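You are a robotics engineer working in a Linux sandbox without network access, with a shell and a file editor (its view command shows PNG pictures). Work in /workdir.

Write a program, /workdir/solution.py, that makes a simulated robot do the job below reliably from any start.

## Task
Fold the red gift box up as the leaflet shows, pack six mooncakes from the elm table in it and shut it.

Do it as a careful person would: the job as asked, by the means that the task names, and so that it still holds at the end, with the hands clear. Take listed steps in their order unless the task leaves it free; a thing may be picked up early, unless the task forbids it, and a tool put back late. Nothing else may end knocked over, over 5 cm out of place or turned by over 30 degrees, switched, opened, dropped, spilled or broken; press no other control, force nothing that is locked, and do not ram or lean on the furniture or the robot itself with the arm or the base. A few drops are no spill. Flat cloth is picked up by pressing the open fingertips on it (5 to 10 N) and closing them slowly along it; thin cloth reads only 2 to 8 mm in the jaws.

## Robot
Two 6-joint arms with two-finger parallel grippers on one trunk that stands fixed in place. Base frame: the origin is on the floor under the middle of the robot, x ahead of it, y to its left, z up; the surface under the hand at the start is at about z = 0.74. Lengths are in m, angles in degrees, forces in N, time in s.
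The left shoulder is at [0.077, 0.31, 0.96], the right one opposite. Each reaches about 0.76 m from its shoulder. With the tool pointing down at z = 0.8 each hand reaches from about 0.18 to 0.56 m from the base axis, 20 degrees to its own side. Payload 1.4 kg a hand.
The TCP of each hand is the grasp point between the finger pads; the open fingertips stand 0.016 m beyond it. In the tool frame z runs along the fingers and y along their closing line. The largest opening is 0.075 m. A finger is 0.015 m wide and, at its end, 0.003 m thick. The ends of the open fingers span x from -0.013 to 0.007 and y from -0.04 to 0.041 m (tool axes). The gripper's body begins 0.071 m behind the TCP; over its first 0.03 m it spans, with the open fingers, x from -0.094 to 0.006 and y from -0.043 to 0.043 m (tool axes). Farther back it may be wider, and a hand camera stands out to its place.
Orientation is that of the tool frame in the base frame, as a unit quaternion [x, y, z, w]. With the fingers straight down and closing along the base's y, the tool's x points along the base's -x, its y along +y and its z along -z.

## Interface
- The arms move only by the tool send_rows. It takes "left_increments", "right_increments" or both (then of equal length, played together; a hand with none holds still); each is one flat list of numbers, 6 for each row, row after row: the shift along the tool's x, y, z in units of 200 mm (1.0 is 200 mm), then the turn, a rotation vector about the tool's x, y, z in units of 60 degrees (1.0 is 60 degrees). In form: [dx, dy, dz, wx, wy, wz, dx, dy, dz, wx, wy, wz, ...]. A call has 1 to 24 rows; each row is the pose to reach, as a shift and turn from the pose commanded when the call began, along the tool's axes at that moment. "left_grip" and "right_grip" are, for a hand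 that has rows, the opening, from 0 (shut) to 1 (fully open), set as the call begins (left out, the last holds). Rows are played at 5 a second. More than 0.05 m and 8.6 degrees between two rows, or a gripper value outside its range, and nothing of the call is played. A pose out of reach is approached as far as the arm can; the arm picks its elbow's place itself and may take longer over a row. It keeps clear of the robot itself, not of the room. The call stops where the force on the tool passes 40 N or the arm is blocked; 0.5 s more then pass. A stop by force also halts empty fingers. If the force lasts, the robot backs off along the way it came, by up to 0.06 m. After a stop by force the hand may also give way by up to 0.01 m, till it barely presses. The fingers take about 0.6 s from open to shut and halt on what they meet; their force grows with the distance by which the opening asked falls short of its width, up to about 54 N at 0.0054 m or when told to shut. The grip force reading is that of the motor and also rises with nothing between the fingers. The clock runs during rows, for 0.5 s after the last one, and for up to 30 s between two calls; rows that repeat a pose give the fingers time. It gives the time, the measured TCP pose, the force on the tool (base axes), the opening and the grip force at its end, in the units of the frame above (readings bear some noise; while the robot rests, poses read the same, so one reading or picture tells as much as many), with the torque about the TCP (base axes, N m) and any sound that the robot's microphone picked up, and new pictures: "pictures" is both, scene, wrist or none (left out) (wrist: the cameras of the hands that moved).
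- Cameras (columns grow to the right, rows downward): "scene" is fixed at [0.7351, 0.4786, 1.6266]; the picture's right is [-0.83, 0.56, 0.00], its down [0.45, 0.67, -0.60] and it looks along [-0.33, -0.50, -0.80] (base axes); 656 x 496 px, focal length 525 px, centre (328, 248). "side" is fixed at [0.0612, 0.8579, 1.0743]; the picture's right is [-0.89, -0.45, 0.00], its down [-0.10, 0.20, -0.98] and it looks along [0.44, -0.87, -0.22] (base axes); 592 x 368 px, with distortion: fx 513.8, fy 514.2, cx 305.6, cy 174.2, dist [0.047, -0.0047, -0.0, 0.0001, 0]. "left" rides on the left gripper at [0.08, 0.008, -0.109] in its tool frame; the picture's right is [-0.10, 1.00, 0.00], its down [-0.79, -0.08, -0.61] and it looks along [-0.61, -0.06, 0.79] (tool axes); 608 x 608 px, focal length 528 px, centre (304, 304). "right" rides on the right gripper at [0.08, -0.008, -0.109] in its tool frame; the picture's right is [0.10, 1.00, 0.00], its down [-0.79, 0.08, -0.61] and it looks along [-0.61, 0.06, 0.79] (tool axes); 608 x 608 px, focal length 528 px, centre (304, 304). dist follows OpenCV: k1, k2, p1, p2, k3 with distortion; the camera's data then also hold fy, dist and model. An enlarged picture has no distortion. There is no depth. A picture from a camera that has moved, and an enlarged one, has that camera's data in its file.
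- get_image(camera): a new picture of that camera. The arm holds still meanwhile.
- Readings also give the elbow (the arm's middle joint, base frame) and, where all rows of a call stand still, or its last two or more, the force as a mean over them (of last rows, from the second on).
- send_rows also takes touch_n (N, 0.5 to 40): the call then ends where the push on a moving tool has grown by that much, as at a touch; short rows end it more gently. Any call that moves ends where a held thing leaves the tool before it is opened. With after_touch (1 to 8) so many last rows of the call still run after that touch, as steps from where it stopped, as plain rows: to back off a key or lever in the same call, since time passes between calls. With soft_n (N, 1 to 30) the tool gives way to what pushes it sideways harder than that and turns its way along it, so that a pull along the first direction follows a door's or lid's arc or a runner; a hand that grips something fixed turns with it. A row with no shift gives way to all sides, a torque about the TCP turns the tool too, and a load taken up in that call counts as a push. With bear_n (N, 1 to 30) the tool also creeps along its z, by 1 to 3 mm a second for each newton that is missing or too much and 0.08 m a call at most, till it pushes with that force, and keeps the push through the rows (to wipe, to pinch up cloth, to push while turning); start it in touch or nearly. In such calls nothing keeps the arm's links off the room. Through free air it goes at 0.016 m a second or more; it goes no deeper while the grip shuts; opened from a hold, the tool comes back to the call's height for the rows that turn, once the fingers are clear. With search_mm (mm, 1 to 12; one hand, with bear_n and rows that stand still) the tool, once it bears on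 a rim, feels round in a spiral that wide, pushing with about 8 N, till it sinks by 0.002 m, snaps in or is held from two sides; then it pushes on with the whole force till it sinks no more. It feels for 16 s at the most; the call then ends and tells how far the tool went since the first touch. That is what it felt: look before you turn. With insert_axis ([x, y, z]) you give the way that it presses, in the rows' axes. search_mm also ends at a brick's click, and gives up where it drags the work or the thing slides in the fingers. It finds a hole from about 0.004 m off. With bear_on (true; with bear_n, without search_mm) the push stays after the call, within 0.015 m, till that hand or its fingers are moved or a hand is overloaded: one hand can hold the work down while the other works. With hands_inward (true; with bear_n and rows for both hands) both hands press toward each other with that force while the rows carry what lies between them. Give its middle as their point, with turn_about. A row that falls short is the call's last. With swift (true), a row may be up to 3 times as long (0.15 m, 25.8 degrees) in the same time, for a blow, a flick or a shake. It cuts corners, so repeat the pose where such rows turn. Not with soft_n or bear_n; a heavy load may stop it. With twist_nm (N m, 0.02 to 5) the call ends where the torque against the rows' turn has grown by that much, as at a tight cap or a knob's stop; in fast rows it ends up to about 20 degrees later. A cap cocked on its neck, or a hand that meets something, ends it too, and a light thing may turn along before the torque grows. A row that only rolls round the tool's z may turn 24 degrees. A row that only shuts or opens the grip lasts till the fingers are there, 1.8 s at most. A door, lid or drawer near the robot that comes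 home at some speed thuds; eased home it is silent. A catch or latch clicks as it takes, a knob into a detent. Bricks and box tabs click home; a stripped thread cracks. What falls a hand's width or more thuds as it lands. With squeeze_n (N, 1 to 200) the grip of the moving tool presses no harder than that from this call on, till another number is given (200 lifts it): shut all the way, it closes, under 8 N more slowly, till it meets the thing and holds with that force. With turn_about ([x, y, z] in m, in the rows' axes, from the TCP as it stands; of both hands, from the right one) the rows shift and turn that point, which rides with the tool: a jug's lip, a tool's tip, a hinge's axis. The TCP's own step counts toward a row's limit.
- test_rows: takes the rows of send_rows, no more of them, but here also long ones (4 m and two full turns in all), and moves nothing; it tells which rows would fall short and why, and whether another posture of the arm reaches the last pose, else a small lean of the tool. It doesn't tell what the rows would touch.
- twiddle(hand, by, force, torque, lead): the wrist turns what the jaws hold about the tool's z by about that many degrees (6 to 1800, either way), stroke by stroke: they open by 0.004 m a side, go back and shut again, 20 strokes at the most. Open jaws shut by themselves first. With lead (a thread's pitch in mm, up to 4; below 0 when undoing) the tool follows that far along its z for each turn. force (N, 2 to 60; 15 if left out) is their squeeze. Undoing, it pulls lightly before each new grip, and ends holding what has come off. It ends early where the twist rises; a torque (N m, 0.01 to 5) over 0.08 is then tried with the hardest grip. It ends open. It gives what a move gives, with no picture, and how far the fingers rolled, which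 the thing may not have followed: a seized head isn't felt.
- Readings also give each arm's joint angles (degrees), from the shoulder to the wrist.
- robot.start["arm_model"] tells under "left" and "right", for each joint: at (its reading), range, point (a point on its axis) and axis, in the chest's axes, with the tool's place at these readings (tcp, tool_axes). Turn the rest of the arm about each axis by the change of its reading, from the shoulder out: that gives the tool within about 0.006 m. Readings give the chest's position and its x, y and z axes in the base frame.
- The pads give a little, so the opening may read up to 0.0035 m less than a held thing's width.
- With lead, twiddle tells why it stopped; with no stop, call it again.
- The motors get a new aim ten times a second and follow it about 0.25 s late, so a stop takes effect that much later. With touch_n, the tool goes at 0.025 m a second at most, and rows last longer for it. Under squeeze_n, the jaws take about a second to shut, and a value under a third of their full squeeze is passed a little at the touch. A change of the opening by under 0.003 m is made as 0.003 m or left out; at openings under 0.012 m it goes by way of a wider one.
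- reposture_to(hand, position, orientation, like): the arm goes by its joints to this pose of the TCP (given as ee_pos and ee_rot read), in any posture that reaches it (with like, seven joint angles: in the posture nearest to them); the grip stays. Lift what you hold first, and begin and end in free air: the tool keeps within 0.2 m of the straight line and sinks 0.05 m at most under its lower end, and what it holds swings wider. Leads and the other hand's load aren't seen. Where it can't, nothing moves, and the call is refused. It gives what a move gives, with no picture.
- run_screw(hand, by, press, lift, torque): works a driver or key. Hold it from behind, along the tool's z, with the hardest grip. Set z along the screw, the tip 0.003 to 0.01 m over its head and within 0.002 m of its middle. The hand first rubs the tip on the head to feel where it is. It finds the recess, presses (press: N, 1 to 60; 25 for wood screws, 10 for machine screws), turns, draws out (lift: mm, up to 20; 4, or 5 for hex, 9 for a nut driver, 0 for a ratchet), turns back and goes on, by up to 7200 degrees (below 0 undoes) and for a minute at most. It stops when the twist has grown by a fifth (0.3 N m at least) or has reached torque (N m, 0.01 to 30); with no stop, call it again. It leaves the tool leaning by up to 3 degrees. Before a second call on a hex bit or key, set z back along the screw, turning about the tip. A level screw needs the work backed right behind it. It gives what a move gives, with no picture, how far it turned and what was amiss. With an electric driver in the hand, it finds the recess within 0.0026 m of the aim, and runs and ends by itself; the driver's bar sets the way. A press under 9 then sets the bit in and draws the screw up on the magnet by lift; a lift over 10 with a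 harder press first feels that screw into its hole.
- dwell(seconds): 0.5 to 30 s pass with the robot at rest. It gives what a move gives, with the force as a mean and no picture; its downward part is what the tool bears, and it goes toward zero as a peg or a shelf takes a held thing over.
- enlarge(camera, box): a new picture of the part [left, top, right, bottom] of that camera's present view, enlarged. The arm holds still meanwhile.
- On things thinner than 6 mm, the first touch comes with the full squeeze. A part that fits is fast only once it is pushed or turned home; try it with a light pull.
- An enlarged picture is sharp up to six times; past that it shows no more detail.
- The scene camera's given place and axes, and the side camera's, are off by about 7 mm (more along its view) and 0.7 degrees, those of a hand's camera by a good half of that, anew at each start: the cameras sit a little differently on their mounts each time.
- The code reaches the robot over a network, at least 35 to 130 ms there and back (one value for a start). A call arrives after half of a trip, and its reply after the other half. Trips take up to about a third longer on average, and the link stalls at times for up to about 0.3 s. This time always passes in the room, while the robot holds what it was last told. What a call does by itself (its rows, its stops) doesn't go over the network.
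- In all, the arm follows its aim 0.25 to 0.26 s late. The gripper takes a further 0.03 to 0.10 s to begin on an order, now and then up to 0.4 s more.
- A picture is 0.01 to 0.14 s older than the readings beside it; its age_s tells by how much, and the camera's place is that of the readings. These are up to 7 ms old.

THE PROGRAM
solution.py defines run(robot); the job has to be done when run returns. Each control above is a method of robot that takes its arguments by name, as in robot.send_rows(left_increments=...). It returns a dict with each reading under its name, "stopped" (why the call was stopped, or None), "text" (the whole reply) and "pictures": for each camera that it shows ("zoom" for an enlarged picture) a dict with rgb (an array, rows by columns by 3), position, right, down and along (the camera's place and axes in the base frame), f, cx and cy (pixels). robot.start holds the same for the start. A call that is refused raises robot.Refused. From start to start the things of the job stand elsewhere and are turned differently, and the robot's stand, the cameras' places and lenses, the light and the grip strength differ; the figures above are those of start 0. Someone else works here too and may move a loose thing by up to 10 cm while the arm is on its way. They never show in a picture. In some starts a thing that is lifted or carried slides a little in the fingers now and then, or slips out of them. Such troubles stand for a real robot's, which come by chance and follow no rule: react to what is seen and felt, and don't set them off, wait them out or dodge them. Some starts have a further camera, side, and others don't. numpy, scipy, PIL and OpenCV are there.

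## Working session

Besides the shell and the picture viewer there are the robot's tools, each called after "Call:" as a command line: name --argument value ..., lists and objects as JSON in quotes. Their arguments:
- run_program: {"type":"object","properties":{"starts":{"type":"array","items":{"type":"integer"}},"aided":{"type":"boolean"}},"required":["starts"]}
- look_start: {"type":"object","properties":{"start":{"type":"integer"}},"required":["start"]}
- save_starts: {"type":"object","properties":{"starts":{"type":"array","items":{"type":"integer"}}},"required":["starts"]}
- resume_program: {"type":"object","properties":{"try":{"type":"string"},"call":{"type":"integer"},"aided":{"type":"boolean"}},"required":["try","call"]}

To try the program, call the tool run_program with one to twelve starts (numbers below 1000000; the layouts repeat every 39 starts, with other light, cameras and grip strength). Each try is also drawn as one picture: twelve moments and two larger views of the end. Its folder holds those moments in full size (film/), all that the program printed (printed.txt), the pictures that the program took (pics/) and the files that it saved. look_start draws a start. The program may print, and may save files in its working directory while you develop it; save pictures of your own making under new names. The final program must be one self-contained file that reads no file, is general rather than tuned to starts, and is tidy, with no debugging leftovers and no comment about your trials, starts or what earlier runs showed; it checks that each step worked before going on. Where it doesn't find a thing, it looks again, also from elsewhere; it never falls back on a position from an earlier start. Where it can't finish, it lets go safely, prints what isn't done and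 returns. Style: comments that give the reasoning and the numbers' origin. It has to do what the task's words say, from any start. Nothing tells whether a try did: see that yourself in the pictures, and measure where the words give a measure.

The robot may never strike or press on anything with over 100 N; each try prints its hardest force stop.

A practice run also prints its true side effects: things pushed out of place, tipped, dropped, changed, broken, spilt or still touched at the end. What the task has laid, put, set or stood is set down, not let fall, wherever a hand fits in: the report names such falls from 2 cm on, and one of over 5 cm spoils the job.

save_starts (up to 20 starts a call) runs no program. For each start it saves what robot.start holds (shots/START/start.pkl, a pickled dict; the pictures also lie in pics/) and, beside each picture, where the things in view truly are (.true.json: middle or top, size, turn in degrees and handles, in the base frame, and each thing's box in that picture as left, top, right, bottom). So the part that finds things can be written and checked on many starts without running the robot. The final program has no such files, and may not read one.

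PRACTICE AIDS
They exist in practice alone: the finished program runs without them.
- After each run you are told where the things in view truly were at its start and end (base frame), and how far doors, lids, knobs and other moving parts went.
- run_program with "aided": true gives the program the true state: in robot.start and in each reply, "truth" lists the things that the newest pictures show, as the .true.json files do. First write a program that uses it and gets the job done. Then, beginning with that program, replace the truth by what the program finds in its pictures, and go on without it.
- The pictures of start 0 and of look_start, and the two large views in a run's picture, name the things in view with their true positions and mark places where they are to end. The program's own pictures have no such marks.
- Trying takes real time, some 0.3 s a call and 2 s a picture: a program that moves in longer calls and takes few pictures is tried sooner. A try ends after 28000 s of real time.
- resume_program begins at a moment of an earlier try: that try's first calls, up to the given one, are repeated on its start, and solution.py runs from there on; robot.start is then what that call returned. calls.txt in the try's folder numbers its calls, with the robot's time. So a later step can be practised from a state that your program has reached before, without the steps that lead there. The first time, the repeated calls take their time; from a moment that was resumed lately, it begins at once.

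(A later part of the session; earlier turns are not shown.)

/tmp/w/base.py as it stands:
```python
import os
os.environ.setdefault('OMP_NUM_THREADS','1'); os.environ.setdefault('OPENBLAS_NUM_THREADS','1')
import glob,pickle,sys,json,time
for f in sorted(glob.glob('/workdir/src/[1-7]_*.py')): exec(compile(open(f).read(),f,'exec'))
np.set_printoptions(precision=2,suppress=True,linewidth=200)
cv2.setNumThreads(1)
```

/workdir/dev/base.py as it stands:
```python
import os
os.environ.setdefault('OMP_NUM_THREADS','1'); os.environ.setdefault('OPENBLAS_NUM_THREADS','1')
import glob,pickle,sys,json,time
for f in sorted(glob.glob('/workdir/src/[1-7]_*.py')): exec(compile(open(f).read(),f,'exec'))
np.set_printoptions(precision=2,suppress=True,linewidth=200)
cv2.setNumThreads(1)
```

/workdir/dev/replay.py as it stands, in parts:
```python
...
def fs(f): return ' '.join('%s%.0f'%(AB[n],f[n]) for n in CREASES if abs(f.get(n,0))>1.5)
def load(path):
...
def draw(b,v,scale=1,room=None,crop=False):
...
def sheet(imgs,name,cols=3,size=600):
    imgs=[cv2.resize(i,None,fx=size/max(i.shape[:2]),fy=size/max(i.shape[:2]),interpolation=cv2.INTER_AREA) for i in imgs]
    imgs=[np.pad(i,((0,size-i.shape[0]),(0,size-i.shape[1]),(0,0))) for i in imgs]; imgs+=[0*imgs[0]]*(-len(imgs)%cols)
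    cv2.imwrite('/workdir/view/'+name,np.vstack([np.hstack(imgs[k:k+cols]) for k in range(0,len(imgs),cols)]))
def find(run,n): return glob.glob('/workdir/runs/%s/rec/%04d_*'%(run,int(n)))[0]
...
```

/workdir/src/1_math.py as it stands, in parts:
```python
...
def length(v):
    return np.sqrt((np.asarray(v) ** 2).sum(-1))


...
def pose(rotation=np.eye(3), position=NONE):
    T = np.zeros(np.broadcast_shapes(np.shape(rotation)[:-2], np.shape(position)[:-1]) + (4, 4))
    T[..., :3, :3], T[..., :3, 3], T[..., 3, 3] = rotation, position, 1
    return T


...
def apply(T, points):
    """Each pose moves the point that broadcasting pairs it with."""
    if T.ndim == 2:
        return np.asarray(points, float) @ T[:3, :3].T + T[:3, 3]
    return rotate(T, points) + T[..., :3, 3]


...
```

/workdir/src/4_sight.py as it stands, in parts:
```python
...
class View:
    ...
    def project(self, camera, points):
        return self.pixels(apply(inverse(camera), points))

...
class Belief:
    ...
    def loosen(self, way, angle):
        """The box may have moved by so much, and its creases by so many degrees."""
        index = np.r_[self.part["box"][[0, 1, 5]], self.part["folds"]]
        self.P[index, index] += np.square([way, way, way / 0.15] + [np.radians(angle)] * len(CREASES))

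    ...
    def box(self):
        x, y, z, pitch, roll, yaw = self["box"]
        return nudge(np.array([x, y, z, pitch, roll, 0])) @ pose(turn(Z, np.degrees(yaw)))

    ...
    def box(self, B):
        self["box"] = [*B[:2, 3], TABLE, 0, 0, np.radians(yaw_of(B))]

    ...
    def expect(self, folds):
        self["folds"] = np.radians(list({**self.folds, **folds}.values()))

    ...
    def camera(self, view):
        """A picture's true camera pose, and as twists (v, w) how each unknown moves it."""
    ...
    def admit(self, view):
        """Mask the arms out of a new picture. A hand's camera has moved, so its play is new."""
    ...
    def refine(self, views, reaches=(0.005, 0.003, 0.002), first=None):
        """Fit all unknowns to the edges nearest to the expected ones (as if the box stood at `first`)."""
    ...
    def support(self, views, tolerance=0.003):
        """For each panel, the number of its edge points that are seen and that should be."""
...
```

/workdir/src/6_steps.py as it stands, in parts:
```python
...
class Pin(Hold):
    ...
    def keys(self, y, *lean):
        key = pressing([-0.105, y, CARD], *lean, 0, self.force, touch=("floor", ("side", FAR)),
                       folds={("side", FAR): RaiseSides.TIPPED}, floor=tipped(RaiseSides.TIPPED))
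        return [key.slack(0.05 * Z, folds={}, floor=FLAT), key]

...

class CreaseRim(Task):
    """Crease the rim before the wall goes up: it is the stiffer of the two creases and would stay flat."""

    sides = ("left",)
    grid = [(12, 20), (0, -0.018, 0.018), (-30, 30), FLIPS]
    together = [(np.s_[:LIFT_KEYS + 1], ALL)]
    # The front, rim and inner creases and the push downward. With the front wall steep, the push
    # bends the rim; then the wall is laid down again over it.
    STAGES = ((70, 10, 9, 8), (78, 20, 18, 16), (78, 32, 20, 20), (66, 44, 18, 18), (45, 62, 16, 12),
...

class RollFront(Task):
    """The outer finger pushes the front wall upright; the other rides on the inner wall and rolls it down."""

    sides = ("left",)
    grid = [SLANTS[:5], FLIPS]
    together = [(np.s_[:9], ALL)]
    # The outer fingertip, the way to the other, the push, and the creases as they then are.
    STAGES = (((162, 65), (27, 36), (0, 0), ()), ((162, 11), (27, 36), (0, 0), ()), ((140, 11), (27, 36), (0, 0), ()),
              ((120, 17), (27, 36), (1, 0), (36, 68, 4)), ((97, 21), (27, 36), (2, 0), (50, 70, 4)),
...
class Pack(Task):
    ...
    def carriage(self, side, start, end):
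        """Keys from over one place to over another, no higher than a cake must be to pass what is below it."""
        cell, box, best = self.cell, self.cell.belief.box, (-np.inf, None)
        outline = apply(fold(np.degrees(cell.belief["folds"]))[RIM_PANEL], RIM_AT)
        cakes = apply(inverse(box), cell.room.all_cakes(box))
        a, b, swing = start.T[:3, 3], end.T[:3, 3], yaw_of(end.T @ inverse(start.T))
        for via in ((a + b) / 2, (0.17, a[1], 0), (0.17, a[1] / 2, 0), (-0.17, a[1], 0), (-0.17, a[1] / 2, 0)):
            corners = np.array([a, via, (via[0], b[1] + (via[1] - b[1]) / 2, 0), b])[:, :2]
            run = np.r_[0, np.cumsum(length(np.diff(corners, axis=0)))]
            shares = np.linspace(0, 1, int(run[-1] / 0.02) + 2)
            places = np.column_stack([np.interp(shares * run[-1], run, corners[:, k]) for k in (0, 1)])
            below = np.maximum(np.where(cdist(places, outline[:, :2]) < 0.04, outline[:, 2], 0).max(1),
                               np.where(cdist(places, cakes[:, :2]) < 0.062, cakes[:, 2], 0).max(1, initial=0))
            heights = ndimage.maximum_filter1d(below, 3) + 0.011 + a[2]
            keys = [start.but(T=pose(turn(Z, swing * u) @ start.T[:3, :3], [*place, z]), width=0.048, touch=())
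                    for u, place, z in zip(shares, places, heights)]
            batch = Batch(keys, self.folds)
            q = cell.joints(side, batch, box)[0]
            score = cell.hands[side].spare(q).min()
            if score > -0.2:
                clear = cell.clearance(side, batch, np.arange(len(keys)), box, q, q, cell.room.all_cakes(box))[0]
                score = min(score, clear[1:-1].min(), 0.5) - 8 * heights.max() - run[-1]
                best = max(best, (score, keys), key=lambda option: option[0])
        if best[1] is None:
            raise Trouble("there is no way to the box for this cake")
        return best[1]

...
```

```bash
cd /workdir; cat /tmp/mock_all.txt | grep -v "^   sim" | sed 's/RaiseSides/RS/g; s/CreaseRim/CR/g; s/RollFront/RF/g; s/LiftLid/LL/g; s/Carry/C/g; s/there is no way to the box for this cake/noway/' | cut -c1-200 | awk '{ if ($0==p) next; p=$0; print }' | head -120
```

```text
== 0 box [0.502, 0.014] 146.0 edge 0.26 end -0.53 leaflet x 0.65 6 cakes
   RS sN sF beN C beF feN feF CR RF LL C wF C wN C flap c1 c2 c3 c4 c5 c6 ShutLid:0.3 PressLid
== 1 box [0.494, 0.066] 203.0 edge 0.31 end -0.43 leaflet x 0.78 6 cakes
('back ear', -1): no way is free
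Not done: ('back ear', -1) doesn't work out.
   RS sN sF beN
== 2 box [0.461, -0.022] 195.0 edge 0.27 end -0.53 leaflet x 0.66 6 cakes
   RS sN sF beN C beF feN feF CR RF LL C wF:0.4 C wN C flap c1 c2 c3 c4 c5 c6 ShutLid:0.3 PressLid
== 3 box [0.36, -0.035] 192.0 edge 0.15 end -0.54 leaflet x 0.52 6 cakes
cake 2: noway
cake 6: no way is free
Not done: cake 6 doesn't work out.
   Drag RS sF beN beF feN feF CR RF LL C wF:0.4 wN:0.3 flap c1 c2 c2 c3 c4 c5
== 4 box [0.331, -0.004] 210.0 edge 0.17 end -0.52 leaflet x 0.53 6 cakes
   Drag:0.3 RS sN C sF beN beF feN feF CR RF LL C wF C wN:0.4 flap c1 c2 c3 c4 c5 c6 C ShutLid:0.4 PressLid
== 5 box [0.489, 0.034] 177.0 edge 0.31 end -0.46 leaflet x 0.74 6 cakes
   Drag RS sN sF beN C beF feN C feF CR RF LL C wF C wN flap c1 c2 c3 c4 c5 c6 C ShutLid:0.4 PressLid
== 6 box [0.43, 0.036] 190.0 edge 0.26 end -0.51 leaflet x 0.72 6 cakes
   RS sN sF beN C beF feN feF CR RF LL C wF C wN C flap c1 c2 c3 c4 c5 c6 ShutLid:0.3 PressLid
== 7 box [0.37, -0.085] 154.0 edge 0.20 end -0.58 leaflet x 0.61 6 cakes
   RS sN sF C beN:0.3 beF feN feF CR C RF LL C wF:0.4 C wN flap c1 c2 c3 c4 c5 c6 C ShutLid:0.4 PressLid
== 8 box [0.482, 0.062] 169.0 edge 0.31 end -0.46 leaflet x 0.70 6 cakes
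('back ear', -1): no way is free
Not done: ('back ear', -1) doesn't work out.
   RS C sN sF C beN
== 9 box [0.477, 0.024] 179.0 edge 0.26 end -0.47 leaflet x 0.67 6 cakes
   Drag RS sN sF beN C beF feN feF CR C RF LL C wF:0.4 C wN C flap c1 c2 c3 c4 c5 c6 ShutLid:0.3 PressLid
== 10 box [0.489, 0.051] 187.0 edge 0.26 end -0.50 leaflet x 0.66 6 cakes
   RS C sN sF C beN C beF feN feF CR RF LL C wF C wN C flap c1 c2 c3 c4 c5 c6 ShutLid:0.3 PressLid
== 11 box [0.477, 0.005] 157.0 edge 0.30 end -0.52 leaflet x 0.70 6 cakes
   Drag RS sN sF beN C beF feN feF CR RF LL C wF:0.4 C wN flap c1 c2 c3 c4 c5 c6:0.1 C ShutLid:0.3 PressLid
== 12 box [0.515, 0.106] 152.0 edge 0.35 end -0.43 leaflet x 0.77 6 cakes
('back ear', -1): no way is free
Not done: ('back ear', -1) doesn't work out.
   RS sN C sF beN
== 13 box [0.387, 0.036] 153.0 edge 0.21 end -0.49 leaflet x 0.61 6 cakes
   Drag RS sN sF C beN C beF feN feF CR RF C LL C wF C wN C flap c1 c2 c3 c4 c5 c6:0.1 ShutLid:0.3 PressLid
== 14 box [0.503, 0.068] 170.0 edge 0.27 end -0.49 leaflet x 0.66 6 cakes
   Drag RS sN sF beN C beF feN feF CR RF C LL C wF:0.4 C wN C flap c1 c2 c3 c4 c5 c6 ShutLid:0.3 PressLid
== 15 box [0.428, -0.104] 146.0 edge 0.26 end -0.59 leaflet x 0.69 6 cakes
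   RS sN sF C beN beF feN C feF C CR RF LL C wF C wN flap c1 c2 c3 c4 c5 c6 C ShutLid:0.4 PressLid
== 16 box [0.449, 0.01] 182.0 edge 0.26 end -0.43 leaflet x 0.64 6 cakes
   RS C sN sF beN C beF feN feF CR RF LL C wF:0.4 C wN C flap c1 c2 c3 c4 c5 c6 ShutLid:0.3 PressLid
== 17 box [0.432, 0.096] 183.0 edge 0.26 end -0.43 leaflet x 0.67 6 cakes
   RS C sN sF beN C beF feN feF CR RF LL C wF:0.4 C wN C flap c1 c2 c3 c4 c5 c6:0.4 ShutLid:0.3 PressLid
== 18 box [0.445, 0.029] 150.0 edge 0.25 end -0.50 leaflet x 0.70 6 cakes
   Drag RS sN sF beN C beF feN feF CR RF C LL C wF C wN C flap c1 c2 c3 c4 c5 c6:0.4 ShutLid:0.3 PressLid
== 19 box [0.465, 0.111] 160.0 edge 0.23 end -0.43 leaflet x 0.68 6 cakes
   RS sN sF C beN C beF:0.2 feN feF CR C RF C LL C wF C wN C flap c1 c2 c3 c4 c5 c6 ShutLid:0.3 PressLid
== 20 box [0.531, 0.03] 147.0 edge 0.27 end -0.43 leaflet x 0.70 6 cakes
('front ear', -1): no way is free
Not done: ('front ear', -1) doesn't work out.
   RS sN sF beN C C beF:0.3 feN
== 21 box [0.465, 0.026] 207.0 edge 0.28 end -0.46 leaflet x 0.68 6 cakes
   RS sN sF beN C beF feN feF CR RF LL C wF:0.4 C wN C flap c1 c2 c3 c4 c5 c6 ShutLid:0.3 PressLid
== 22 box [0.468, 0.003] 204.0 edge 0.27 end -0.43 leaflet x 0.72 6 cakes
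   Drag RS sN sF beN C beF:-0.1 C feN feF C CR RF LL C wF C wN C flap c1 c2 c3 c4 c5 c6 ShutLid:0.3 PressLid
== 23 box [0.395, 0.015] 182.0 edge 0.22 end -0.44 leaflet x 0.60 6 cakes
   RS sN sF beN beF feN feF CR RF LL C wF C wN C flap c1 c2 c3 c4 c5 c6 ShutLid:0.3 PressLid
== 24 box [0.481, -0.014] 181.0 edge 0.30 end -0.53 leaflet x 0.71 6 cakes
   Drag RS C sN sF beN C beF feN feF CR RF LL C wF C wN C flap c1 c2 c3 c4 c5 c6:0.4 ShutLid:0.3 PressLid
== 25 box [0.469, 0.035] 146.0 edge 0.26 end -0.47 leaflet x 0.69 6 cakes
   Drag RS sN sF beN C beF feN feF CR RF LL C wF C wN C flap c1 c2 c3 c4 c5 c6 ShutLid:0.3 PressLid
== 26 box [0.404, -0.036] 175.0 edge 0.26 end -0.53 leaflet x 0.69 6 cakes
   RS C sN sF beN beF feN feF CR C RF LL C wF:0.4 C wN C flap c1 c2 c3 c4 c5 c6:0.4 ShutLid:0.3 PressLid
== 27 box [0.49, 0.047] 194.0 edge 0.26 end -0.43 leaflet x 0.67 6 cakes
   RS C sN sF beN C beF:0.4 C feN feF CR RF LL C wF C wN C flap c1 c2 c3 c4 c5 c6 ShutLid:0.3 PressLid
== 28 box [0.421, -0.016] 186.0 edge 0.22 end -0.51 leaflet x 0.67 6 cakes
   RS sN sF beN beF feN feF CR RF LL C wF:0.4 C wN C flap c1 c2 c3 c4 c5 c6 ShutLid:0.3 PressLid
== 29 box [0.413, -0.005] 156.0 edge 0.26 end -0.51 leaflet x 0.69 6 cakes
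   RS sN sF C beN C beF feN feF CR RF LL C wF:0.4 C wN C flap c1 c2 c3 c4 c5 c6 ShutLid:0.3 PressLid
== 30 box [0.402, -0.026] 150.0 edge 0.20 end -0.52 leaflet x 0.58 6 cakes
   RS sN sF beN:0.4 beF feN feF CR RF C LL C wF:0.4 C wN C flap c1 c2 c3 c4 c5 c6 ShutLid:0.3 PressLid
== 31 box [0.428, 0.052] 197.0 edge 0.25 end -0.48 leaflet x 0.63 6 cakes
   RS sN sF beN C beF feN feF CR RF LL C wF:0.4 C wN C flap c1 c2 c3 c4 c5 c6 ShutLid:0.3 PressLid
== 32 box [0.422, 0.037] 181.0 edge 0.27 end -0.44 leaflet x 0.69 6 cakes
   RS C sN sF beN C beF feN feF CR RF LL C wF C wN C flap c1 c2 c3 c4 c5 c6:0.4 ShutLid:0.3 PressLid
== 33 box [0.413, -0.03] 152.0 edge 0.22 end -0.52 leaflet x 0.68 6 cakes
   RS sN sF C beN beF feN C feF CR C RF LL C C wF C wN C flap c1 c2 c3 c4 c5 c6 ShutLid:0.3 PressLid
== 34 box [0.401, 0.068] 192.0 edge 0.18 end -0.48 leaflet x 0.55 6 cakes
   RS sN sF beN C beF feN feF CR RF LL C wF:0.4 C wN C flap c1 c2 c3 c4 c5:0.4 c6:-0.5 ShutLid:0.3 PressLid
== 35 box [0.393, -0.033] 178.0 edge 0.22 end -0.50 leaflet x 0.48 6 cakes
   RS sN sF beN beF feN feF CR RF LL C C wF C wN C flap c1 c2 c3 c4 c5 c6 ShutLid:0.3 PressLid
== 36 box [0.538, 0.086] 196.0 edge 0.30 end -0.44 leaflet x 0.73 6 cakes
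   Drag RS C sN sF C beN C C beF:0.4 feN C feF CR RF LL wF:0.4 wN C flap c1 c2 c3 c4 c5 c6:0.1 ShutLid:0.3 PressLid
== 37 box [0.417, 0.031] 203.0 edge 0.21 end -0.52 leaflet x 0.59 6 cakes
   RS sN sF beN C beF feN feF CR RF C LL C wF C wN C flap c1 c2 c3 c4 c5 c6 ShutLid:0.3 PressLid
== 38 box [0.367, 0.003] 187.0 edge 0.21 end -0.49 leaflet x 0.63 6 cakes
   RS sF beN beF feN feF CR RF LL C wF:0.4 C wN C flap c1 c2 c3 c4 c5 c6 ShutLid:0.3 PressLid
```

```bash
cd /workdir; cat > dev/o.sh <<'EOF'
#!/bin/bash
# o.sh RUNPREFIX [tail lines] [width]
cd /workdir; for d in $(ls -d runs/$1* | sort -V); do echo "=== $d"; tail -n ${2:-200} $d/out.txt | sed 's/; the commanded pose.*//; s/\[real.*//; s/ v[0-9]* [0-9.]*s//; s/stopped in row/row/; s/ (left hand)/L/; s/ (right hand)/R/; s/the held thing left the tool/slip/; s/VISION FAIL/VF/; s/  */ /g' | cut -c1-${3:-170}; done
EOF
dev/o.sh 092_start32;  dev/o.sh 092_start35
```

```text
=== runs/092_start32
 calibrate@19 t=29 B(0.420,0.037,181) | err(2,-0,0.1) cakes 9+0
RaiseSides@19 0.81 right ((38, 22), 115, 0, 30, -1) (-0.045, 35, 90, 0) 
 look@46 t=94 B(0.424,0.035,181) sN62 sF28 | err(2,-0,0.3) in-5 ri+6 cakes 9+0
Carry@46 1.03 left (('side', 1), 0, 0, 1) -> (0.42,0.06,164) 
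 look@59 t=126 B(0.427,0.061,164) sN62 sF28 | err(2,0,0.5) in-4 ri+4 cakes 8+0
sN@59 0.93 right (147, 0, 35, -1) 
 look@74 t=164 B(0.424,0.060,163) sN74 sF28 | err(3,1,-0.0) in-7 ri+8 cakes 9+0
sN@74 0.93 right (147, 0, 35, -1) 
 look@89 t=201 B(0.422,0.058,163) sN78 sF28 | err(3,1,-0.3) in-9 ri+11 cakes 8+0
sF@89 0.65 right (140, 0.045, -20, 1) 
 look@105 t=238 B(0.425,0.060,163) sN78 sF83 | err(4,1,-0.2) in-8 ri+10 cakes 8+0
Carry@105 1.04 left (('side', 1), 0, 0, 1) -> (0.45,0.06,180) 
 look@118 t=269 B(0.451,0.055,179) sN78 sF83 | err(4,-1,0.0) in-5 ri+7 cakes 8+0
beN@118 0.86 right (0, 1, 34) (-0.135, 0, 180, 0) 
 look@134 t=309 B(0.449,0.054,179) sN77 sF83 beN87 | err(4,-0,0.6) in-5 ri+5 cakes 9+0
Carry@134 1.03 right (('side', 1), 0, 0, -1) -> (0.39,0.03,164) 
 look@147 t=333 B(0.393,0.027,164) sN78 sF82 beN87 | err(5,1,-0.0) cakes 10+0
beF@147 0.84 right (12, 1, 0) (-0.135, 15, 60, 180) 
 look@163 t=373 B(0.393,0.027,164) sN78 sF83 beN87 beF86 | err(6,2,-0.0) cakes 10+0
feN@163 0.95 left (0, -1, 0) (0.16, 0, 210, 0) 
 look@179 t=413 B(0.392,0.027,164) sN78 sF83 feN80 beN87 beF86 | err(6,2,-0.0) ri+6 cakes 10+0
feF@179 0.87 left (24, -1, 18) (0.16, 0, 180, 0) 
 look@195 t=451 B(0.393,0.027,164) sN78 sF82 feN80 feF80 beN87 beF86 | err(6,1,-0.2) cakes 10+0
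CreaseRim@195 0.93 left (12, -0.018, 30, -1) (0.04, 30, 270, 0) 
 look@224 t=509 B(0.395,0.025,163) fr26 ri58 sN76 sF80 feN79 feF80 beN87 beF86 | err(7,1,0.3) in+12 ri-6 cakes 10+0
RollFront@224 0.93 left (20, -1) (0.05, 30, 270, 0) 
 look@257 t=570 B(0.384,0.043,165) fr52 ri58 in38 sN78 sF89 feN80 feF89 beN87 beF86 | err(6,-6,0.8) feN-39 in+64 ri+28 fr+6 STALE? beN=74 VF cakes 10+0
beF@257 0.88 left (24, 1, 18) (0.22, 15, 330, 180) 
 look@273 t=612 B(0.381,0.037,164) fr52 ri58 in38 sN78 sF82 feN79 feF81 beN87 beF86 | err(7,1,0.4) feN-10 cakes 8+0
RollFront@273 0.93 left (20, -1) (0.05, 30, 270, 0) 
 call 289 row 1L: slip
 call 292 row 2L: slip
 call 295 row 2L: slip
 look@309 t=677 B(0.371,0.063,163) fr53 ri56 in55 sN82 sF88 feN81 feF89 beN86 beF86 | err(7,1,0.4) feN-38 VF cakes 9+0
RollFront@309 0.92 left (20, -1) (0.05, 30, 270, 0) 
 call 329 row 1L: slip
 look@343 t=738 B(0.366,0.079,164) fr53 ri56 in58 sN83 sF88 feN82 feF89 beN86 beF86 | err(8,1,-0.3) feN-43 in+19 ri-17 VF cakes 9+0
RollFront@343 0.93 left (20, -1) (0.05, 30, 270, 0) 
 call 361 row 2L: slip
 call 364 row 1L: slip
 look@378 t=801 B(0.363,0.092,164) fr53 ri56 in58 sN84 sF88 feN82 feF89 beN86 beF86 | err(8,2,-0.0) feN-45 in+20 ri-18 VF cakes 9+0
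RollFront@378 0.93 left (20, -1) (0.05, 30, 270, 0) 
 call 397 row 2L: slip
 look@412 t=864 B(0.345,0.100,165) fr89 ri77 in102 sN88 sF88 feN90 feF90 beN86 beF86 | err(8,3,-0.3) feN-6 fr-6 feF-7 cakes 9+0
LockFront@412 1.05 left (0, -1, 0) 
 look@427 t=888 B(0.344,0.097,165) fr89 ri79 in100 sN88 sF88 feN90 feF90 beN86 beF86 | err(8,2,-0.2) feN-7 ri-8 fr-6 cakes 9+0
LockFront@427 1.03 left (0, -1, 0.05) 
 call 435 click, click
 look@442 t=912 B(0.343,0.094,165) fr89 ri80 in99 sN88 sF88 feN90 feF90 beN86 beF86 | err(9,3,-0.2) feN-6 ri-10 fr-6 cakes 9+0
Carry@442 1.04 left ('front', 0, 0, -1) -> (0.42,0.03,180) 
 look@453 t=930 B(0.417,0.027,180) fr89 ri80 in99 sN88 sF88 feN90 feF90 beN86 beF86 | err(9,1,-0.5) feN-8 ri-11 fr-5 cakes 9+0
LiftLid@453 0.80 right (14, 0.04, -30, 1) (0.02, 30, 90, 0) 
 look@476 t=973 B(0.418,0.025,181) fr89 ri80 in99 ba32 li18 fl4 sN88 sF88 feN90 feF90 beN87 beF87 | err(9,1,-0.4) feN-9 ri-9 fr-9 cakes 8+0
Carry@476 1.04 left ('front', 0, 0, -1) -> (0.39,0.06,140) 
 look@487 t=998 B(0.389,0.054,140) fr89 ri79 in100 ba32 li17 fl4 sN88 sF88 feN90 feF90 beN87 beF87 | err(7,7,0.0) feN-6 ri-5 STALE? in=115 VF cakes 9+0
Carry@487 1.03 left ('front', 0, 0, -1) -> (0.39,0.09,140) 
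 look@498 t=1019 B(0.380,0.084,140) fr89 ri79 in100 ba32 li17 fl4 sN88 sF88 feN90 feF90 beN87 beF87 | err(7,7,-0.0) feN-4 ri-8 cakes 10+0
wF@498 0.65 right (45, 1, 0, 0) (0, -1, 0) 
 look@516 t=1056 B(0.379,0.085,140) fr89 ri78 in101 ba32 li17 fl4 sN88 sF88 feN90 feF90 beN87 beF87 wF86 | err(8,6,-0.1) feN-4 ri-7 cakes 9+0
Carry@516 1.03 left ('front', 0, 0, -1) -> (0.42,0.03,156) 
 look@527 t=1077 B(0.420,0.030,156) fr89 ri78 in101 ba32 li17 fl4 sN88 sF88 feN90 feF90 beN87 beF87 wF86 | err(9,4,-0.3) feN-7 ri-9 cakes 9+0
wN@527 0.43 right (45, -1, 50, 0) (0, -1, 0) 
=== runs/092_start35
 calibrate@19 t=27 B(0.394,-0.031,178) | err(-1,-2,0.5) cakes 8+0
RaiseSides@19 0.77 left ((38, 22), 115, 0, -30, 1) (0.045, 35, 270, 0) 
 look@46 t=95 B(0.399,-0.029,178) sN62 sF27 wF3 | err(-1,-1,1.0) cakes 9+0
sN@46 0.65 left (140, 0, -35, 1) 
 call 55 row 3L: the force on the tool passed its limit at 40 N (the readings are from after the 
 TROUBLE@55 row 3L: the force on the tool passed its limit at 40 N (the readings are from after the stop)
 look@61 t=129 B(0.452,-0.040,173) sN71 sF24 wF3 | err(1,-2,0.7) cakes 9+0
Carry@61 1.04 left (('side', 1), 0, 0, 1) -> (0.42,0.00,172) 
 look@74 t=167 B(0.422,-0.000,172) sN71 sF24 wF3 | err(1,-2,-0.0) cakes 9+0
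sN@74 0.66 right (140, 0, 35, -1) 
 look@89 t=202 B(0.423,-0.000,172) sN72 sF24 wF3 | err(1,-2,0.1) cakes 10+0
sF@89 0.59 left (147, -0.045, 35, -1) 
 look@105 t=246 B(0.432,-0.008,172) sN72 sF87 feF-9 beF-12 wF3 | err(0,-2,1.0) cakes 9+0
beN@105 0.85 right (0, 1, 34) (-0.135, 0, 120, 0) 
 look@121 t=284 B(0.430,-0.008,172) sN71 sF87 feF-9 beN87 beF-12 | err(1,-2,0.6) cakes 10+0
beF@121 0.57 right (12, 1, 0) (-0.135, 0, 240, 0) 
 look@137 t=330 B(0.426,-0.007,170) sN71 sF86 feF-9 beN87 beF82 | err(1,-2,0.1) cakes 8+0
feN@137 0.91 left (0, -1, 18) (0.19, 0, 210, 0) 
 look@153 t=367 B(0.427,-0.007,170) sN71 sF86 feN79 feF-9 beN87 beF82 | err(2,-2,0.9) cakes 9+0
feF@153 0.84 left (36, -1, 18) (0.19, 0, 180, 0) 
 look@169 t=403 B(0.427,-0.007,170) sN71 sF87 feN79 feF80 beN87 beF82 | err(1,-3,0.7) cakes 10+0
CreaseRim@169 0.93 left (12, 0.018, 30, -1) (0.04, 30, 270, 0) 
 look@198 t=464 B(0.431,-0.009,170) fr24 ri60 in3 sN71 sF83 feN79 feF80 beN86 beF82 | err(2,-3,0.9) STALE? in=15 VF cakes 10+0
RollFront@198 1.03 left (0, -1) (0.05, 0, 150, 0) 
 look@231 t=526 B(0.425,-0.039,171) fr55 ri65 in3 sN72 sF87 feN79 feF85 beN86 beF81 | err(2,-4,0.7) STALE? feN=92 ri=38 in=36 VF cakes 9+0
RollFront@231 1.02 left (0, -1) (0.05, 0, 150, 0) 
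 look@264 t=592 B(0.421,-0.068,171) fr53 ri63 in3 sN72 sF87 feN79 feF85 beN86 beF81 | err(2,-3,0.4) STALE? feN=93 ri=38 in=35 VF cakes 9+0
RollFront@264 0.99 left (0, -1) (0.05, 0, 150, 0) 
 look@297 t=657 B(0.420,-0.082,172) fr52 ri63 in3 sN72 sF87 feN79 feF85 beN86 beF81 | err(1,-3,0.4) STALE? ri=41 in=32 VF cakes 9+0
RollFront@297 0.94 left (20, -1) (0.05, 0, 150, 0) 
 look@330 t=722 B(0.412,-0.096,173) fr60 ri70 in4 sN72 sF87 feN79 feF86 beN86 beF81 | err(2,-3,0.4) STALE? feN=94 ri=44 in=29 VF cakes 9+0
Carry@330 1.03 left (('side', 1), 0, 0, 1) -> (0.42,0.00,164) 
 call 331 ['row 15 (row 15: the arm would meet the other arm; short by 0.03 m and 3.0 degrees)'] 
 TROUBLE@331 row 15 (row 15: the arm would meet the other arm; short by 0.03 m and 3.0 degrees) in ['do:2089', 'approach:1395', 'travel:1181']
 call 332 ['row 1 (row 1: the arm would meet the other arm; short by 0.011 m and 1.0 degrees)'] 
 call 333 ['row 1 (row 1: the arm would meet the other arm; short by 0.02 m and 0.0 degrees)'] 
 call 334 ['row 1 (row 1: the arm would meet the other arm; short by 0.02 m and 0.0 degrees)'] 
 look@338 t=737 B(0.412,-0.096,173) fr52 ri63 in3 sN72 sF87 feN79 feF85 beN86 beF81 | err(2,-3,0.4) STALE? ri=45 in=27 VF cakes 8+0
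Carry@338 0.98 left (('side', 1), 0, -20, 1) -> (0.42,0.00,164) 
 look@351 t=763 B(0.420,0.002,164) fr51 ri63 in3 sN72 sF87 feN79 feF84 beN86 beF81 | err(4,-3,1.0) cakes 9+0
RollFront@351 0.93 left (20, -1) (0.05, 0, 150, 0) 
 look@384 t=826 B(0.406,-0.021,167) fr53 ri63 in3 sN72 sF87 feN79 feF85 beN86 beF81 | err(3,-4,0.8) in+22 STALE? ri=49 VF cakes 9+0
Carry@384 0.97 right (('side', 1), 0, 20, -1) -> (0.39,0.00,172) 
 look@397 t=849 B(0.391,-0.003,171) fr51 ri63 in3 sN72 sF87 feN79 feF85 beN86 beF81 | err(3,-3,0.4) cakes 9+0
beF@397 0.87 left (24, 1, 18) (0.22, 30, 300, 180) 
 look@413 t=888 B(0.391,-0.003,171) fr51 ri63 in3 sN72 sF85 feN79 feF83 beN86 beF86 | err(3,-3,0.4) ri+6 cakes 9+0
END
[sim 888 calls 413 real 2234 cpu 122 rss 410]
```

```bash
cd /workdir; for s in 7 12 30; do dev/o.sh 092_start$s 200 150 | grep -v "slip" | head -48; done
```

```text
=== runs/092_start7
 calibrate@19 t=30 B(0.365,-0.086,154) | err(4,3,-0.3) cakes 8+0
RaiseSides@19 0.75 left ((38, 22), 115, 0.03, -30, 1) (0.045, 5, 330, -90) 
 look@46 t=100 B(0.367,-0.080,153) sN62 sF25 | err(3,3,-0.1) cakes 9+0
sN@46 0.93 right (147, 0.045, 20, -1) 
 look@61 t=134 B(0.366,-0.082,153) sN79 sF24 | err(5,4,-0.1) cakes 9+0
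sF@61 0.88 right (147, 0, 0, 1) 
 look@77 t=174 B(0.369,-0.088,154) sN79 sF87 feF-10 beF-11 | err(6,4,-0.3) cakes 8+0
beN@77 -0.17 left (0, 1, 34) (0.22, 30, 30, 180) 
 look@93 t=220 B(0.362,-0.085,155) sN78 sF87 feF-10 beN86 beF-11 | err(7,3,0.1) cakes 9+0
sN@93 0.93 right (147, 0.045, 20, -1) 
 look@108 t=257 B(0.367,-0.089,156) sN79 sF86 feF-10 beN86 beF-11 | err(8,4,-0.3) cakes 9+0
beF@108 1.03 right (0, 1, 0) (-0.135, 0, 210, 0) 
 look@124 t=298 B(0.364,-0.073,145) sN79 sF72 feF-10 beN86 beF72 | err(7,6,-0.3) cakes 9+0
sF@124 1.03 right (147, 0, 0, 1) 
 look@139 t=332 B(0.365,-0.076,145) ba-6 li5 sN79 sF87 feF-10 beN86 beF57 | err(7,6,0.1) ba+5 beN+4 cakes 9+0
beF@139 0.93 right (0, 1, 0) (-0.135, 0, 210, 0) 
 look@155 t=369 B(0.364,-0.064,136) ba-6 li5 sN79 sF70 feF-7 beN86 beF71 | err(6,7,0.3) ba+4 cakes 9+0
sF@155 1.03 right (147, 0, 0, 1) 
 look@170 t=406 B(0.366,-0.073,137) ba-6 li5 sN79 sF87 feF-8 beN86 beF31 | err(6,7,0.2) cakes 8+0
Carry@170 1.03 right (('side', 1), 0, 0, -1) -> (0.36,-0.06,164) 
 look@183 t=431 B(0.361,-0.067,163) ba-6 li4 sN79 sF87 feF-8 beN86 beF31 | err(8,4,-0.3) cakes 9+0
beF@183 1.01 right (0, 1, 0) (-0.135, 0, 240, 0) 
 look@199 t=473 B(0.350,-0.057,155) ba-6 li5 sN79 sF70 feF-7 beN86 beF72 | err(8,5,-0.4) cakes 9+0
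sF@199 1.02 right (147, 0, 0, 1) 
 look@214 t=508 B(0.356,-0.065,155) ba-7 li6 sN79 sF87 feF-8 beN86 beF42 | err(8,5,-0.0) beN+6 ba+5 cakes 8+0
beF@214 0.95 right (0, 1, 0) (-0.135, 0, 240, 0) 
 look@230 t=550 B(0.349,-0.054,148) ba-6 li6 sN79 sF70 feF-7 beN86 beF70 | err(8,7,-0.3) cakes 9+0
sF@230 1.03 right (147, 0, 0, 1) 
 look@245 t=586 B(0.351,-0.063,148) ba-7 li6 sN79 sF87 feF-8 beN86 beF28 | err(8,6,0.3) ba+4 beN+5 cakes 7+0
beF@245 0.94 right (0, 1, 0) (-0.135, 30, 120, 0) 
 look@261 t=624 B(0.351,-0.052,141) ba-6 li6 sN79 sF70 feF-8 beN86 beF70 | err(8,7,0.2) cakes 8+0
END
[sim 624 calls 261 real 1642 cpu 85 rss 409]
=== runs/092_start12
 calibrate@19 t=35 B(0.506,0.104,152) | err(7,6,-0.4) cakes 8+0
RaiseSides@19 0.48 left ((30, 30), 95, -0.03, 30, -1) (0.045, 35, 270, 0) 
 call 22 row 20R: the arm was blocked (hand on something outside)
 TROUBLE@22 row 20R: the arm was blocked (hand on something outside)
 look@30 t=69 B(0.504,0.105,152) | err(7,6,-0.2) cakes 9+0
RaiseSides@30 0.47 left ((38, 22), 95, -0.03, 30, -1) (0.045, 35, 270, 0) 
 call 33 row 20R: the arm was blocked (hand on something outside)
 TROUBLE@33 row 20R: the arm was blocked (hand on something outside)
 look@41 t=93 B(0.503,0.107,152) | err(8,6,-0.1) cakes 9+0
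Drag@41 0.73 left (-0.05, 0, 5, 270, 180) (0.2, 0.05, 35, 180, 0) -> (0.46,0.07,240) 
 look@51 t=129 B(0.479,0.088,199) | err(10,-1,0.3) cakes 9+0
RaiseSides@51 0.68 right ((30, 30), 95, -0.03, 30, -1) (-0.045, 5, 150, 90) 
 look@79 t=193 B(0.483,0.082,200) sN51 sF26 | err(9,-1,0.2) cakes 10+0
Carry@79 0.72 right (('side', 1), -0.04, 35, -1) -> (0.48,0.09,212) 
 look@93 t=220 B(0.494,0.098,212) sN51 sF26 | err(9,-3,-0.1) in-5 ri+6 cakes 10+0
sN@93 0.74 left (147, -0.045, -35, 1) 
 look@109 t=263 B(0.494,0.099,212) sN72 sF26 | err(9,-3,0.0) cakes 11+0
sN@109 0.54 left (147, 0.045, -35, 1) 
 look@124 t=301 B(0.494,0.103,212) sN74 sF26 | err(9,-3,0.3) cakes 11+0
sF@124 0.94 left (147, -0.045, 20, -1) 
 look@140 t=345 B(0.507,0.101,213) sN74 sF84 | err(9,-4,-0.3) ri-5 cakes 11+0
beN@140 1.04 right (0, 1, 0) (-0.135, 0, 150, 0) 
 look@156 t=383 B(0.508,0.101,213) sN74 sF84 beN86 | err(9,-4,-0.1) in+5 ri-8 cakes 12+0
 look@160 t=392 B(0.508,0.102,213) sN74 sF84 beN86 | err(9,-4,-0.2) in+7 ri-9 cakes 12+0
 look@163 t=392 B(0.508,0.102,213) sN74 sF84 beN86 | err(9,-4,-0.1) in+8 ri-11 cakes 12+0
 look@166 t=392 B(0.508,0.102,213) sN74 sF84 beN86 | err(9,-4,-0.1) in+9 ri-11 cakes 12+0
 look@169 t=392 B(0.508,0.102,213) sN74 sF84 beN86 | err(9,-4,-0.1) in+9 ri-12 cakes 12+0
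 look@172 t=392 B(0.508,0.102,213) sN74 sF84 beN86 | err(8,-4,-0.1) in+10 ri-12 VF cakes 12+0
END
[sim 392 calls 172 real 945 cpu 98 rss 410]
=== runs/092_start30
 calibrate@19 t=62 B(0.412,-0.023,150) | err(-7,-7,0.5) cakes 7+0
RaiseSides@19 0.56 left ((30, 30), 115, -0.03, -30, 1) (0.045, 5, 270, 0) 
 look@46 t=116 B(0.413,-0.016,151) sN62 sF27 | err(-4,-9,0.6) cakes 9+0
sN@46 0.98 right (147, 0, 20, -1) 
 look@61 t=165 B(0.413,-0.022,150) sN76 sF27 | err(-5,-8,0.2) STALE? sF=96 VF cakes 9+0
sN@61 0.97 right (147, 0, 20, -1) 
 look@76 t=204 B(0.410,-0.024,150) sN78 sF27 | err(-3,-9,1.2) cakes 9+0
sF@76 0.90 right (147, 0.045, 0, 1) 
 look@92 t=242 B(0.420,-0.027,150) sN77 sF86 feF-9 beF-9 | err(-2,-9,1.1) STALE? in=13 VF cakes 9+0
beN@92 0.79 left (0, 1, 18) (0.22, 30, 300, 180) 
 look@109 t=287 B(0.419,-0.023,150) sN75 sF86 feF-9 beN86 beF-9 | err(-1,-9,1.2) STALE? fr=57 ri=64 in=55 VF cakes 8+0
Carry@109 1.04 right (('side', 1), 0, 0, -1) -> (0.39,0.00,164) 
 look@122 t=327 B(0.397,0.003,164) sN78 sF86 feF-9 beN86 beF-9 | err(-4,-7,1.2) cakes 9+0
beF@122 0.94 right (0, 1, 0) (-0.135, 0, 240, 0) 
 look@138 t=368 B(0.386,0.011,156) sN78 sF73 feF-9 beN86 beF72 | err(-2,-7,1.3) STALE? fr=61 ri=78 in=28 VF cakes 9+0
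sF@138 0.73 right (147, 0.045, 0, 1) 
 look@153 t=410 B(0.382,0.012,157) sN77 sF86 feF-9 beN86 beF66 | err(-3,-7,0.6) ri+89 STALE? fr=64 in=64 VF cakes 8+0
beF@153 0.92 left (24, 1, 0) (0.22, 30, 330, 180) 
 look@169 t=449 B(0.383,0.012,157) sN77 sF86 feF-9 beN86 beF85 | err(-3,-7,0.6) ri+94 STALE? fr=58 in=84 VF cakes 8+0
feN@169 1.01 left (0, -1, 0) (0.16, 0, 240, 0) 
 look@185 t=494 B(0.383,0.013,157) sN77 sF86 feN80 feF-9 beN86 beF85 | err(-3,-8,0.5) ri+69 STALE? fr=69 in=107 VF cakes 8+0
feF@185 0.80 left (24, -1, 34) (0.16, 0, 180, 0) 
 look@201 t=539 B(0.389,0.011,155) sN77 sF87 feN80 feF81 beN86 beF85 | err(-3,-8,0.9) fr+66 STALE? ri=87 in=72 VF cakes 8+0
CreaseRim@201 1.02 left (20, -0.018, 30, -1) (0.04, 0, 180, 0) 
 look@230 t=605 B(0.390,0.007,155) fr23 ri58 in5 sN75 sF83 feN80 feF80 beN86 beF85 | err(1,-8,1.0) in+21 ri-19 STALE? fr=44 VF cakes 9+0
RollFront@230 0.85 left (35, -1) (0.05, 0, 180, 0) 
 look@263 t=674 B(0.373,0.034,158) fr52 ri58 in49 sN79 sF88 feN81 feF89 beN86 beF85 | err(1,-9,1.1) feN-97 in+26 ri-22 VF cakes 9+0
Carry@263 0.98 right (('side', -1), 0, -20, 1) -> (0.36,0.00,164) 
 look@276 t=697 B(0.365,0.008,165) fr52 ri58 in49 sN79 sF86 feN80 feF84 beN86 beF85 | err(-0,-9,1.3) ri+5 cakes 8+0
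RollFront@276 0.67 left (20, -1) (0.05, 0, 180, 0) 
 look@311 t=759 B(0.359,0.017,166) fr53 ri56 in55 sN82 sF88 feN82 feF89 beN86 beF85 | err(1,2,1.7) feN-90 li-8 fr+40 STALE? beF=8 VF cakes 8+0
Carry@311 0.98 right (('side', -1), 0, -20, 1) -> (0.36,0.00,172) 
 look@324 t=785 B(0.367,0.001,173) fr52 ri56 in55 sN82 sF86 feN81 feF84 beN86 beF85 | err(-4,-3,1.5) feN+12 ri+19 in-21 VF cakes 8+0
RollFront@324 0.92 left (20, -1) (0.05, 0, 180, 0) 
 look@358 t=848 B(0.363,0.010,174) fr52 ri31 in70 sN87 sF87 feN80 feF89 beN86 beF85 | err(-2,-3,1.6) feN-9 in+38 ri+50 fr+9 VF cakes 8+0
RollFront@358 0.92 left (20, -1) (0.05, 0, 180, 0) 
 look@399 t=938 B(0.348,0.053,163) fr52 ri30 in72 sN78 sF86 feN80 feF89 beN86 beF85 | err(-5,-8,-0.8) feN-88 fl+7 li-4 ri-19 wF-4 fr+10 wN+13 VF cakes
RollFront@399 0.93 left (20, -1) (0.05, 0, 150, 0) 
 look@432 t=1012 B(0.325,0.013,168) fr71 ri33 in57 sN60 sF64 feN99 feF96 beN86 beF85 | err(4,-2,1.7) in-5 ri+30 feN-8 fr+16 li-7 beF-82 STALE? beN=37 
Carry@432 0.97 right (('side', -1), 0, -20, 1) -> (0.42,0.03,156) 
 look@445 t=1048 B(0.418,0.040,157) fr71 ri33 in57 sN60 sF81 feN99 feF95 beN86 beF85 | err(2,-12,1.4) in-14 STALE? ri=52 VF cakes 9+0
sN@445 0.93 right (147, 0, 35, -1) 
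 look@460 t=1083 B(0.428,0.042,155) fr71 ri33 in58 sN76 sF81 feN95 feF95 beN86 beF85 | err(2,-12,1.5) in-16 STALE? ri=52 VF cakes 9+0
END
[sim 1083 calls 460 real 2572 cpu 231 rss 480]
```

```bash
cd /workdir; python3 dev/replay.py 092_start30 109 230
```

```text
109 ('back ear', 1) before ri-11 li2 sN78 sF87 feF-9 beN85 beF-9 wF2 
 after fr57 ri64 in55 sN76 sF87 feF-8 beN87 beF-10 
 truth sN75 sF86 feF-9 beN86 beF-9
230 CreaseRim before fr23 ri60 in3 sN78 sF87 feN79 feF83 beN86 beF87 
 after fr44 ri39 in26 sN75 sF84 feN79 feF81 beN88 beF87 wN2 
 truth fr23 ri58 in5 sN75 sF83 feN80 feF80 beN86 beF85
```

View /workdir/view/a.png

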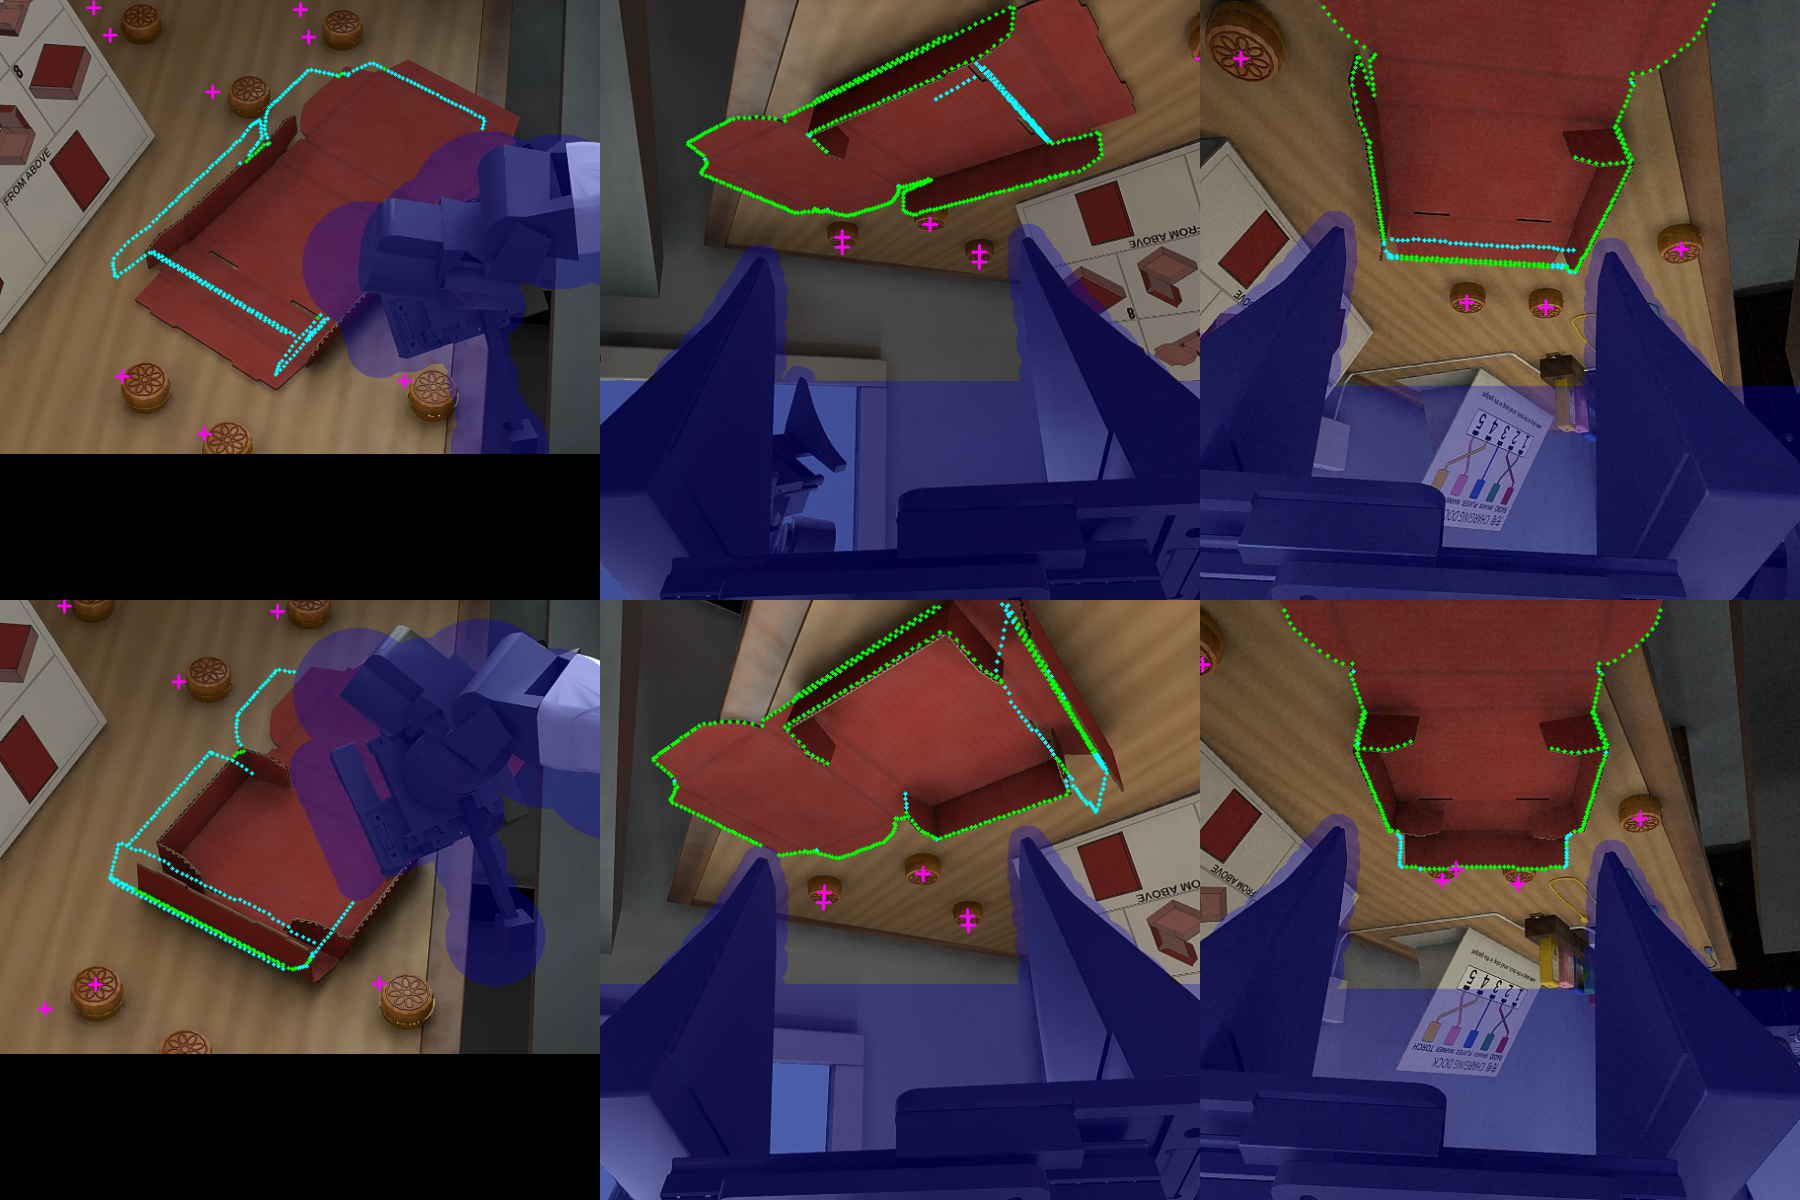

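```bash
cd /workdir; cat > /tmp/v1.py <<'EOF'
exec(open('/workdir/dev/replay.py').read().split("if __name__")[0])
d,views,b0,b1,room=load(find(sys.argv[1],sys.argv[2]))
now=views[-1].raw['truth']['now']; print(fs(b1.folds)); print(fs(now))
b1.expect(now)
for v in views: b1.admit(v)
b1.loosen(.01,0); i=b1.part['folds']; b1.P[i,:]=0;b1.P[:,i]=0;b1.P[i,i]=1e-8
b1.refine(views)
imgs=[]
for v in views:
    img=draw(b1,v,3); p=v.project(b1.camera(v)[0],apply(b1.box,[0,-.02,.02]))*3; r=int(.14*v.f*3/length(b1.camera(v)[0][:3,3]-b1.box[:3,3]))
    u,w=p.astype(int); imgs.append(img[max(w-r,0):w+r,max(u-r,0):u+r])
    print(b1.support([v])[0].sum(),b1.support([v])[1].sum())
sheet(imgs,'a.png',3,660)
EOF
python3 /tmp/v1.py 092_start32 442
```

```text
fr83 ri70 in99 sN89 sF88 feN83 feF83 beN87 beF87
fr89 ri80 in99 sN88 sF88 feN90 feF90 beN86 beF86
277.17539870016793 306.07058123578946
212.91594002908428 242.856058883283
172.42797276416306 202.66258784182955
```

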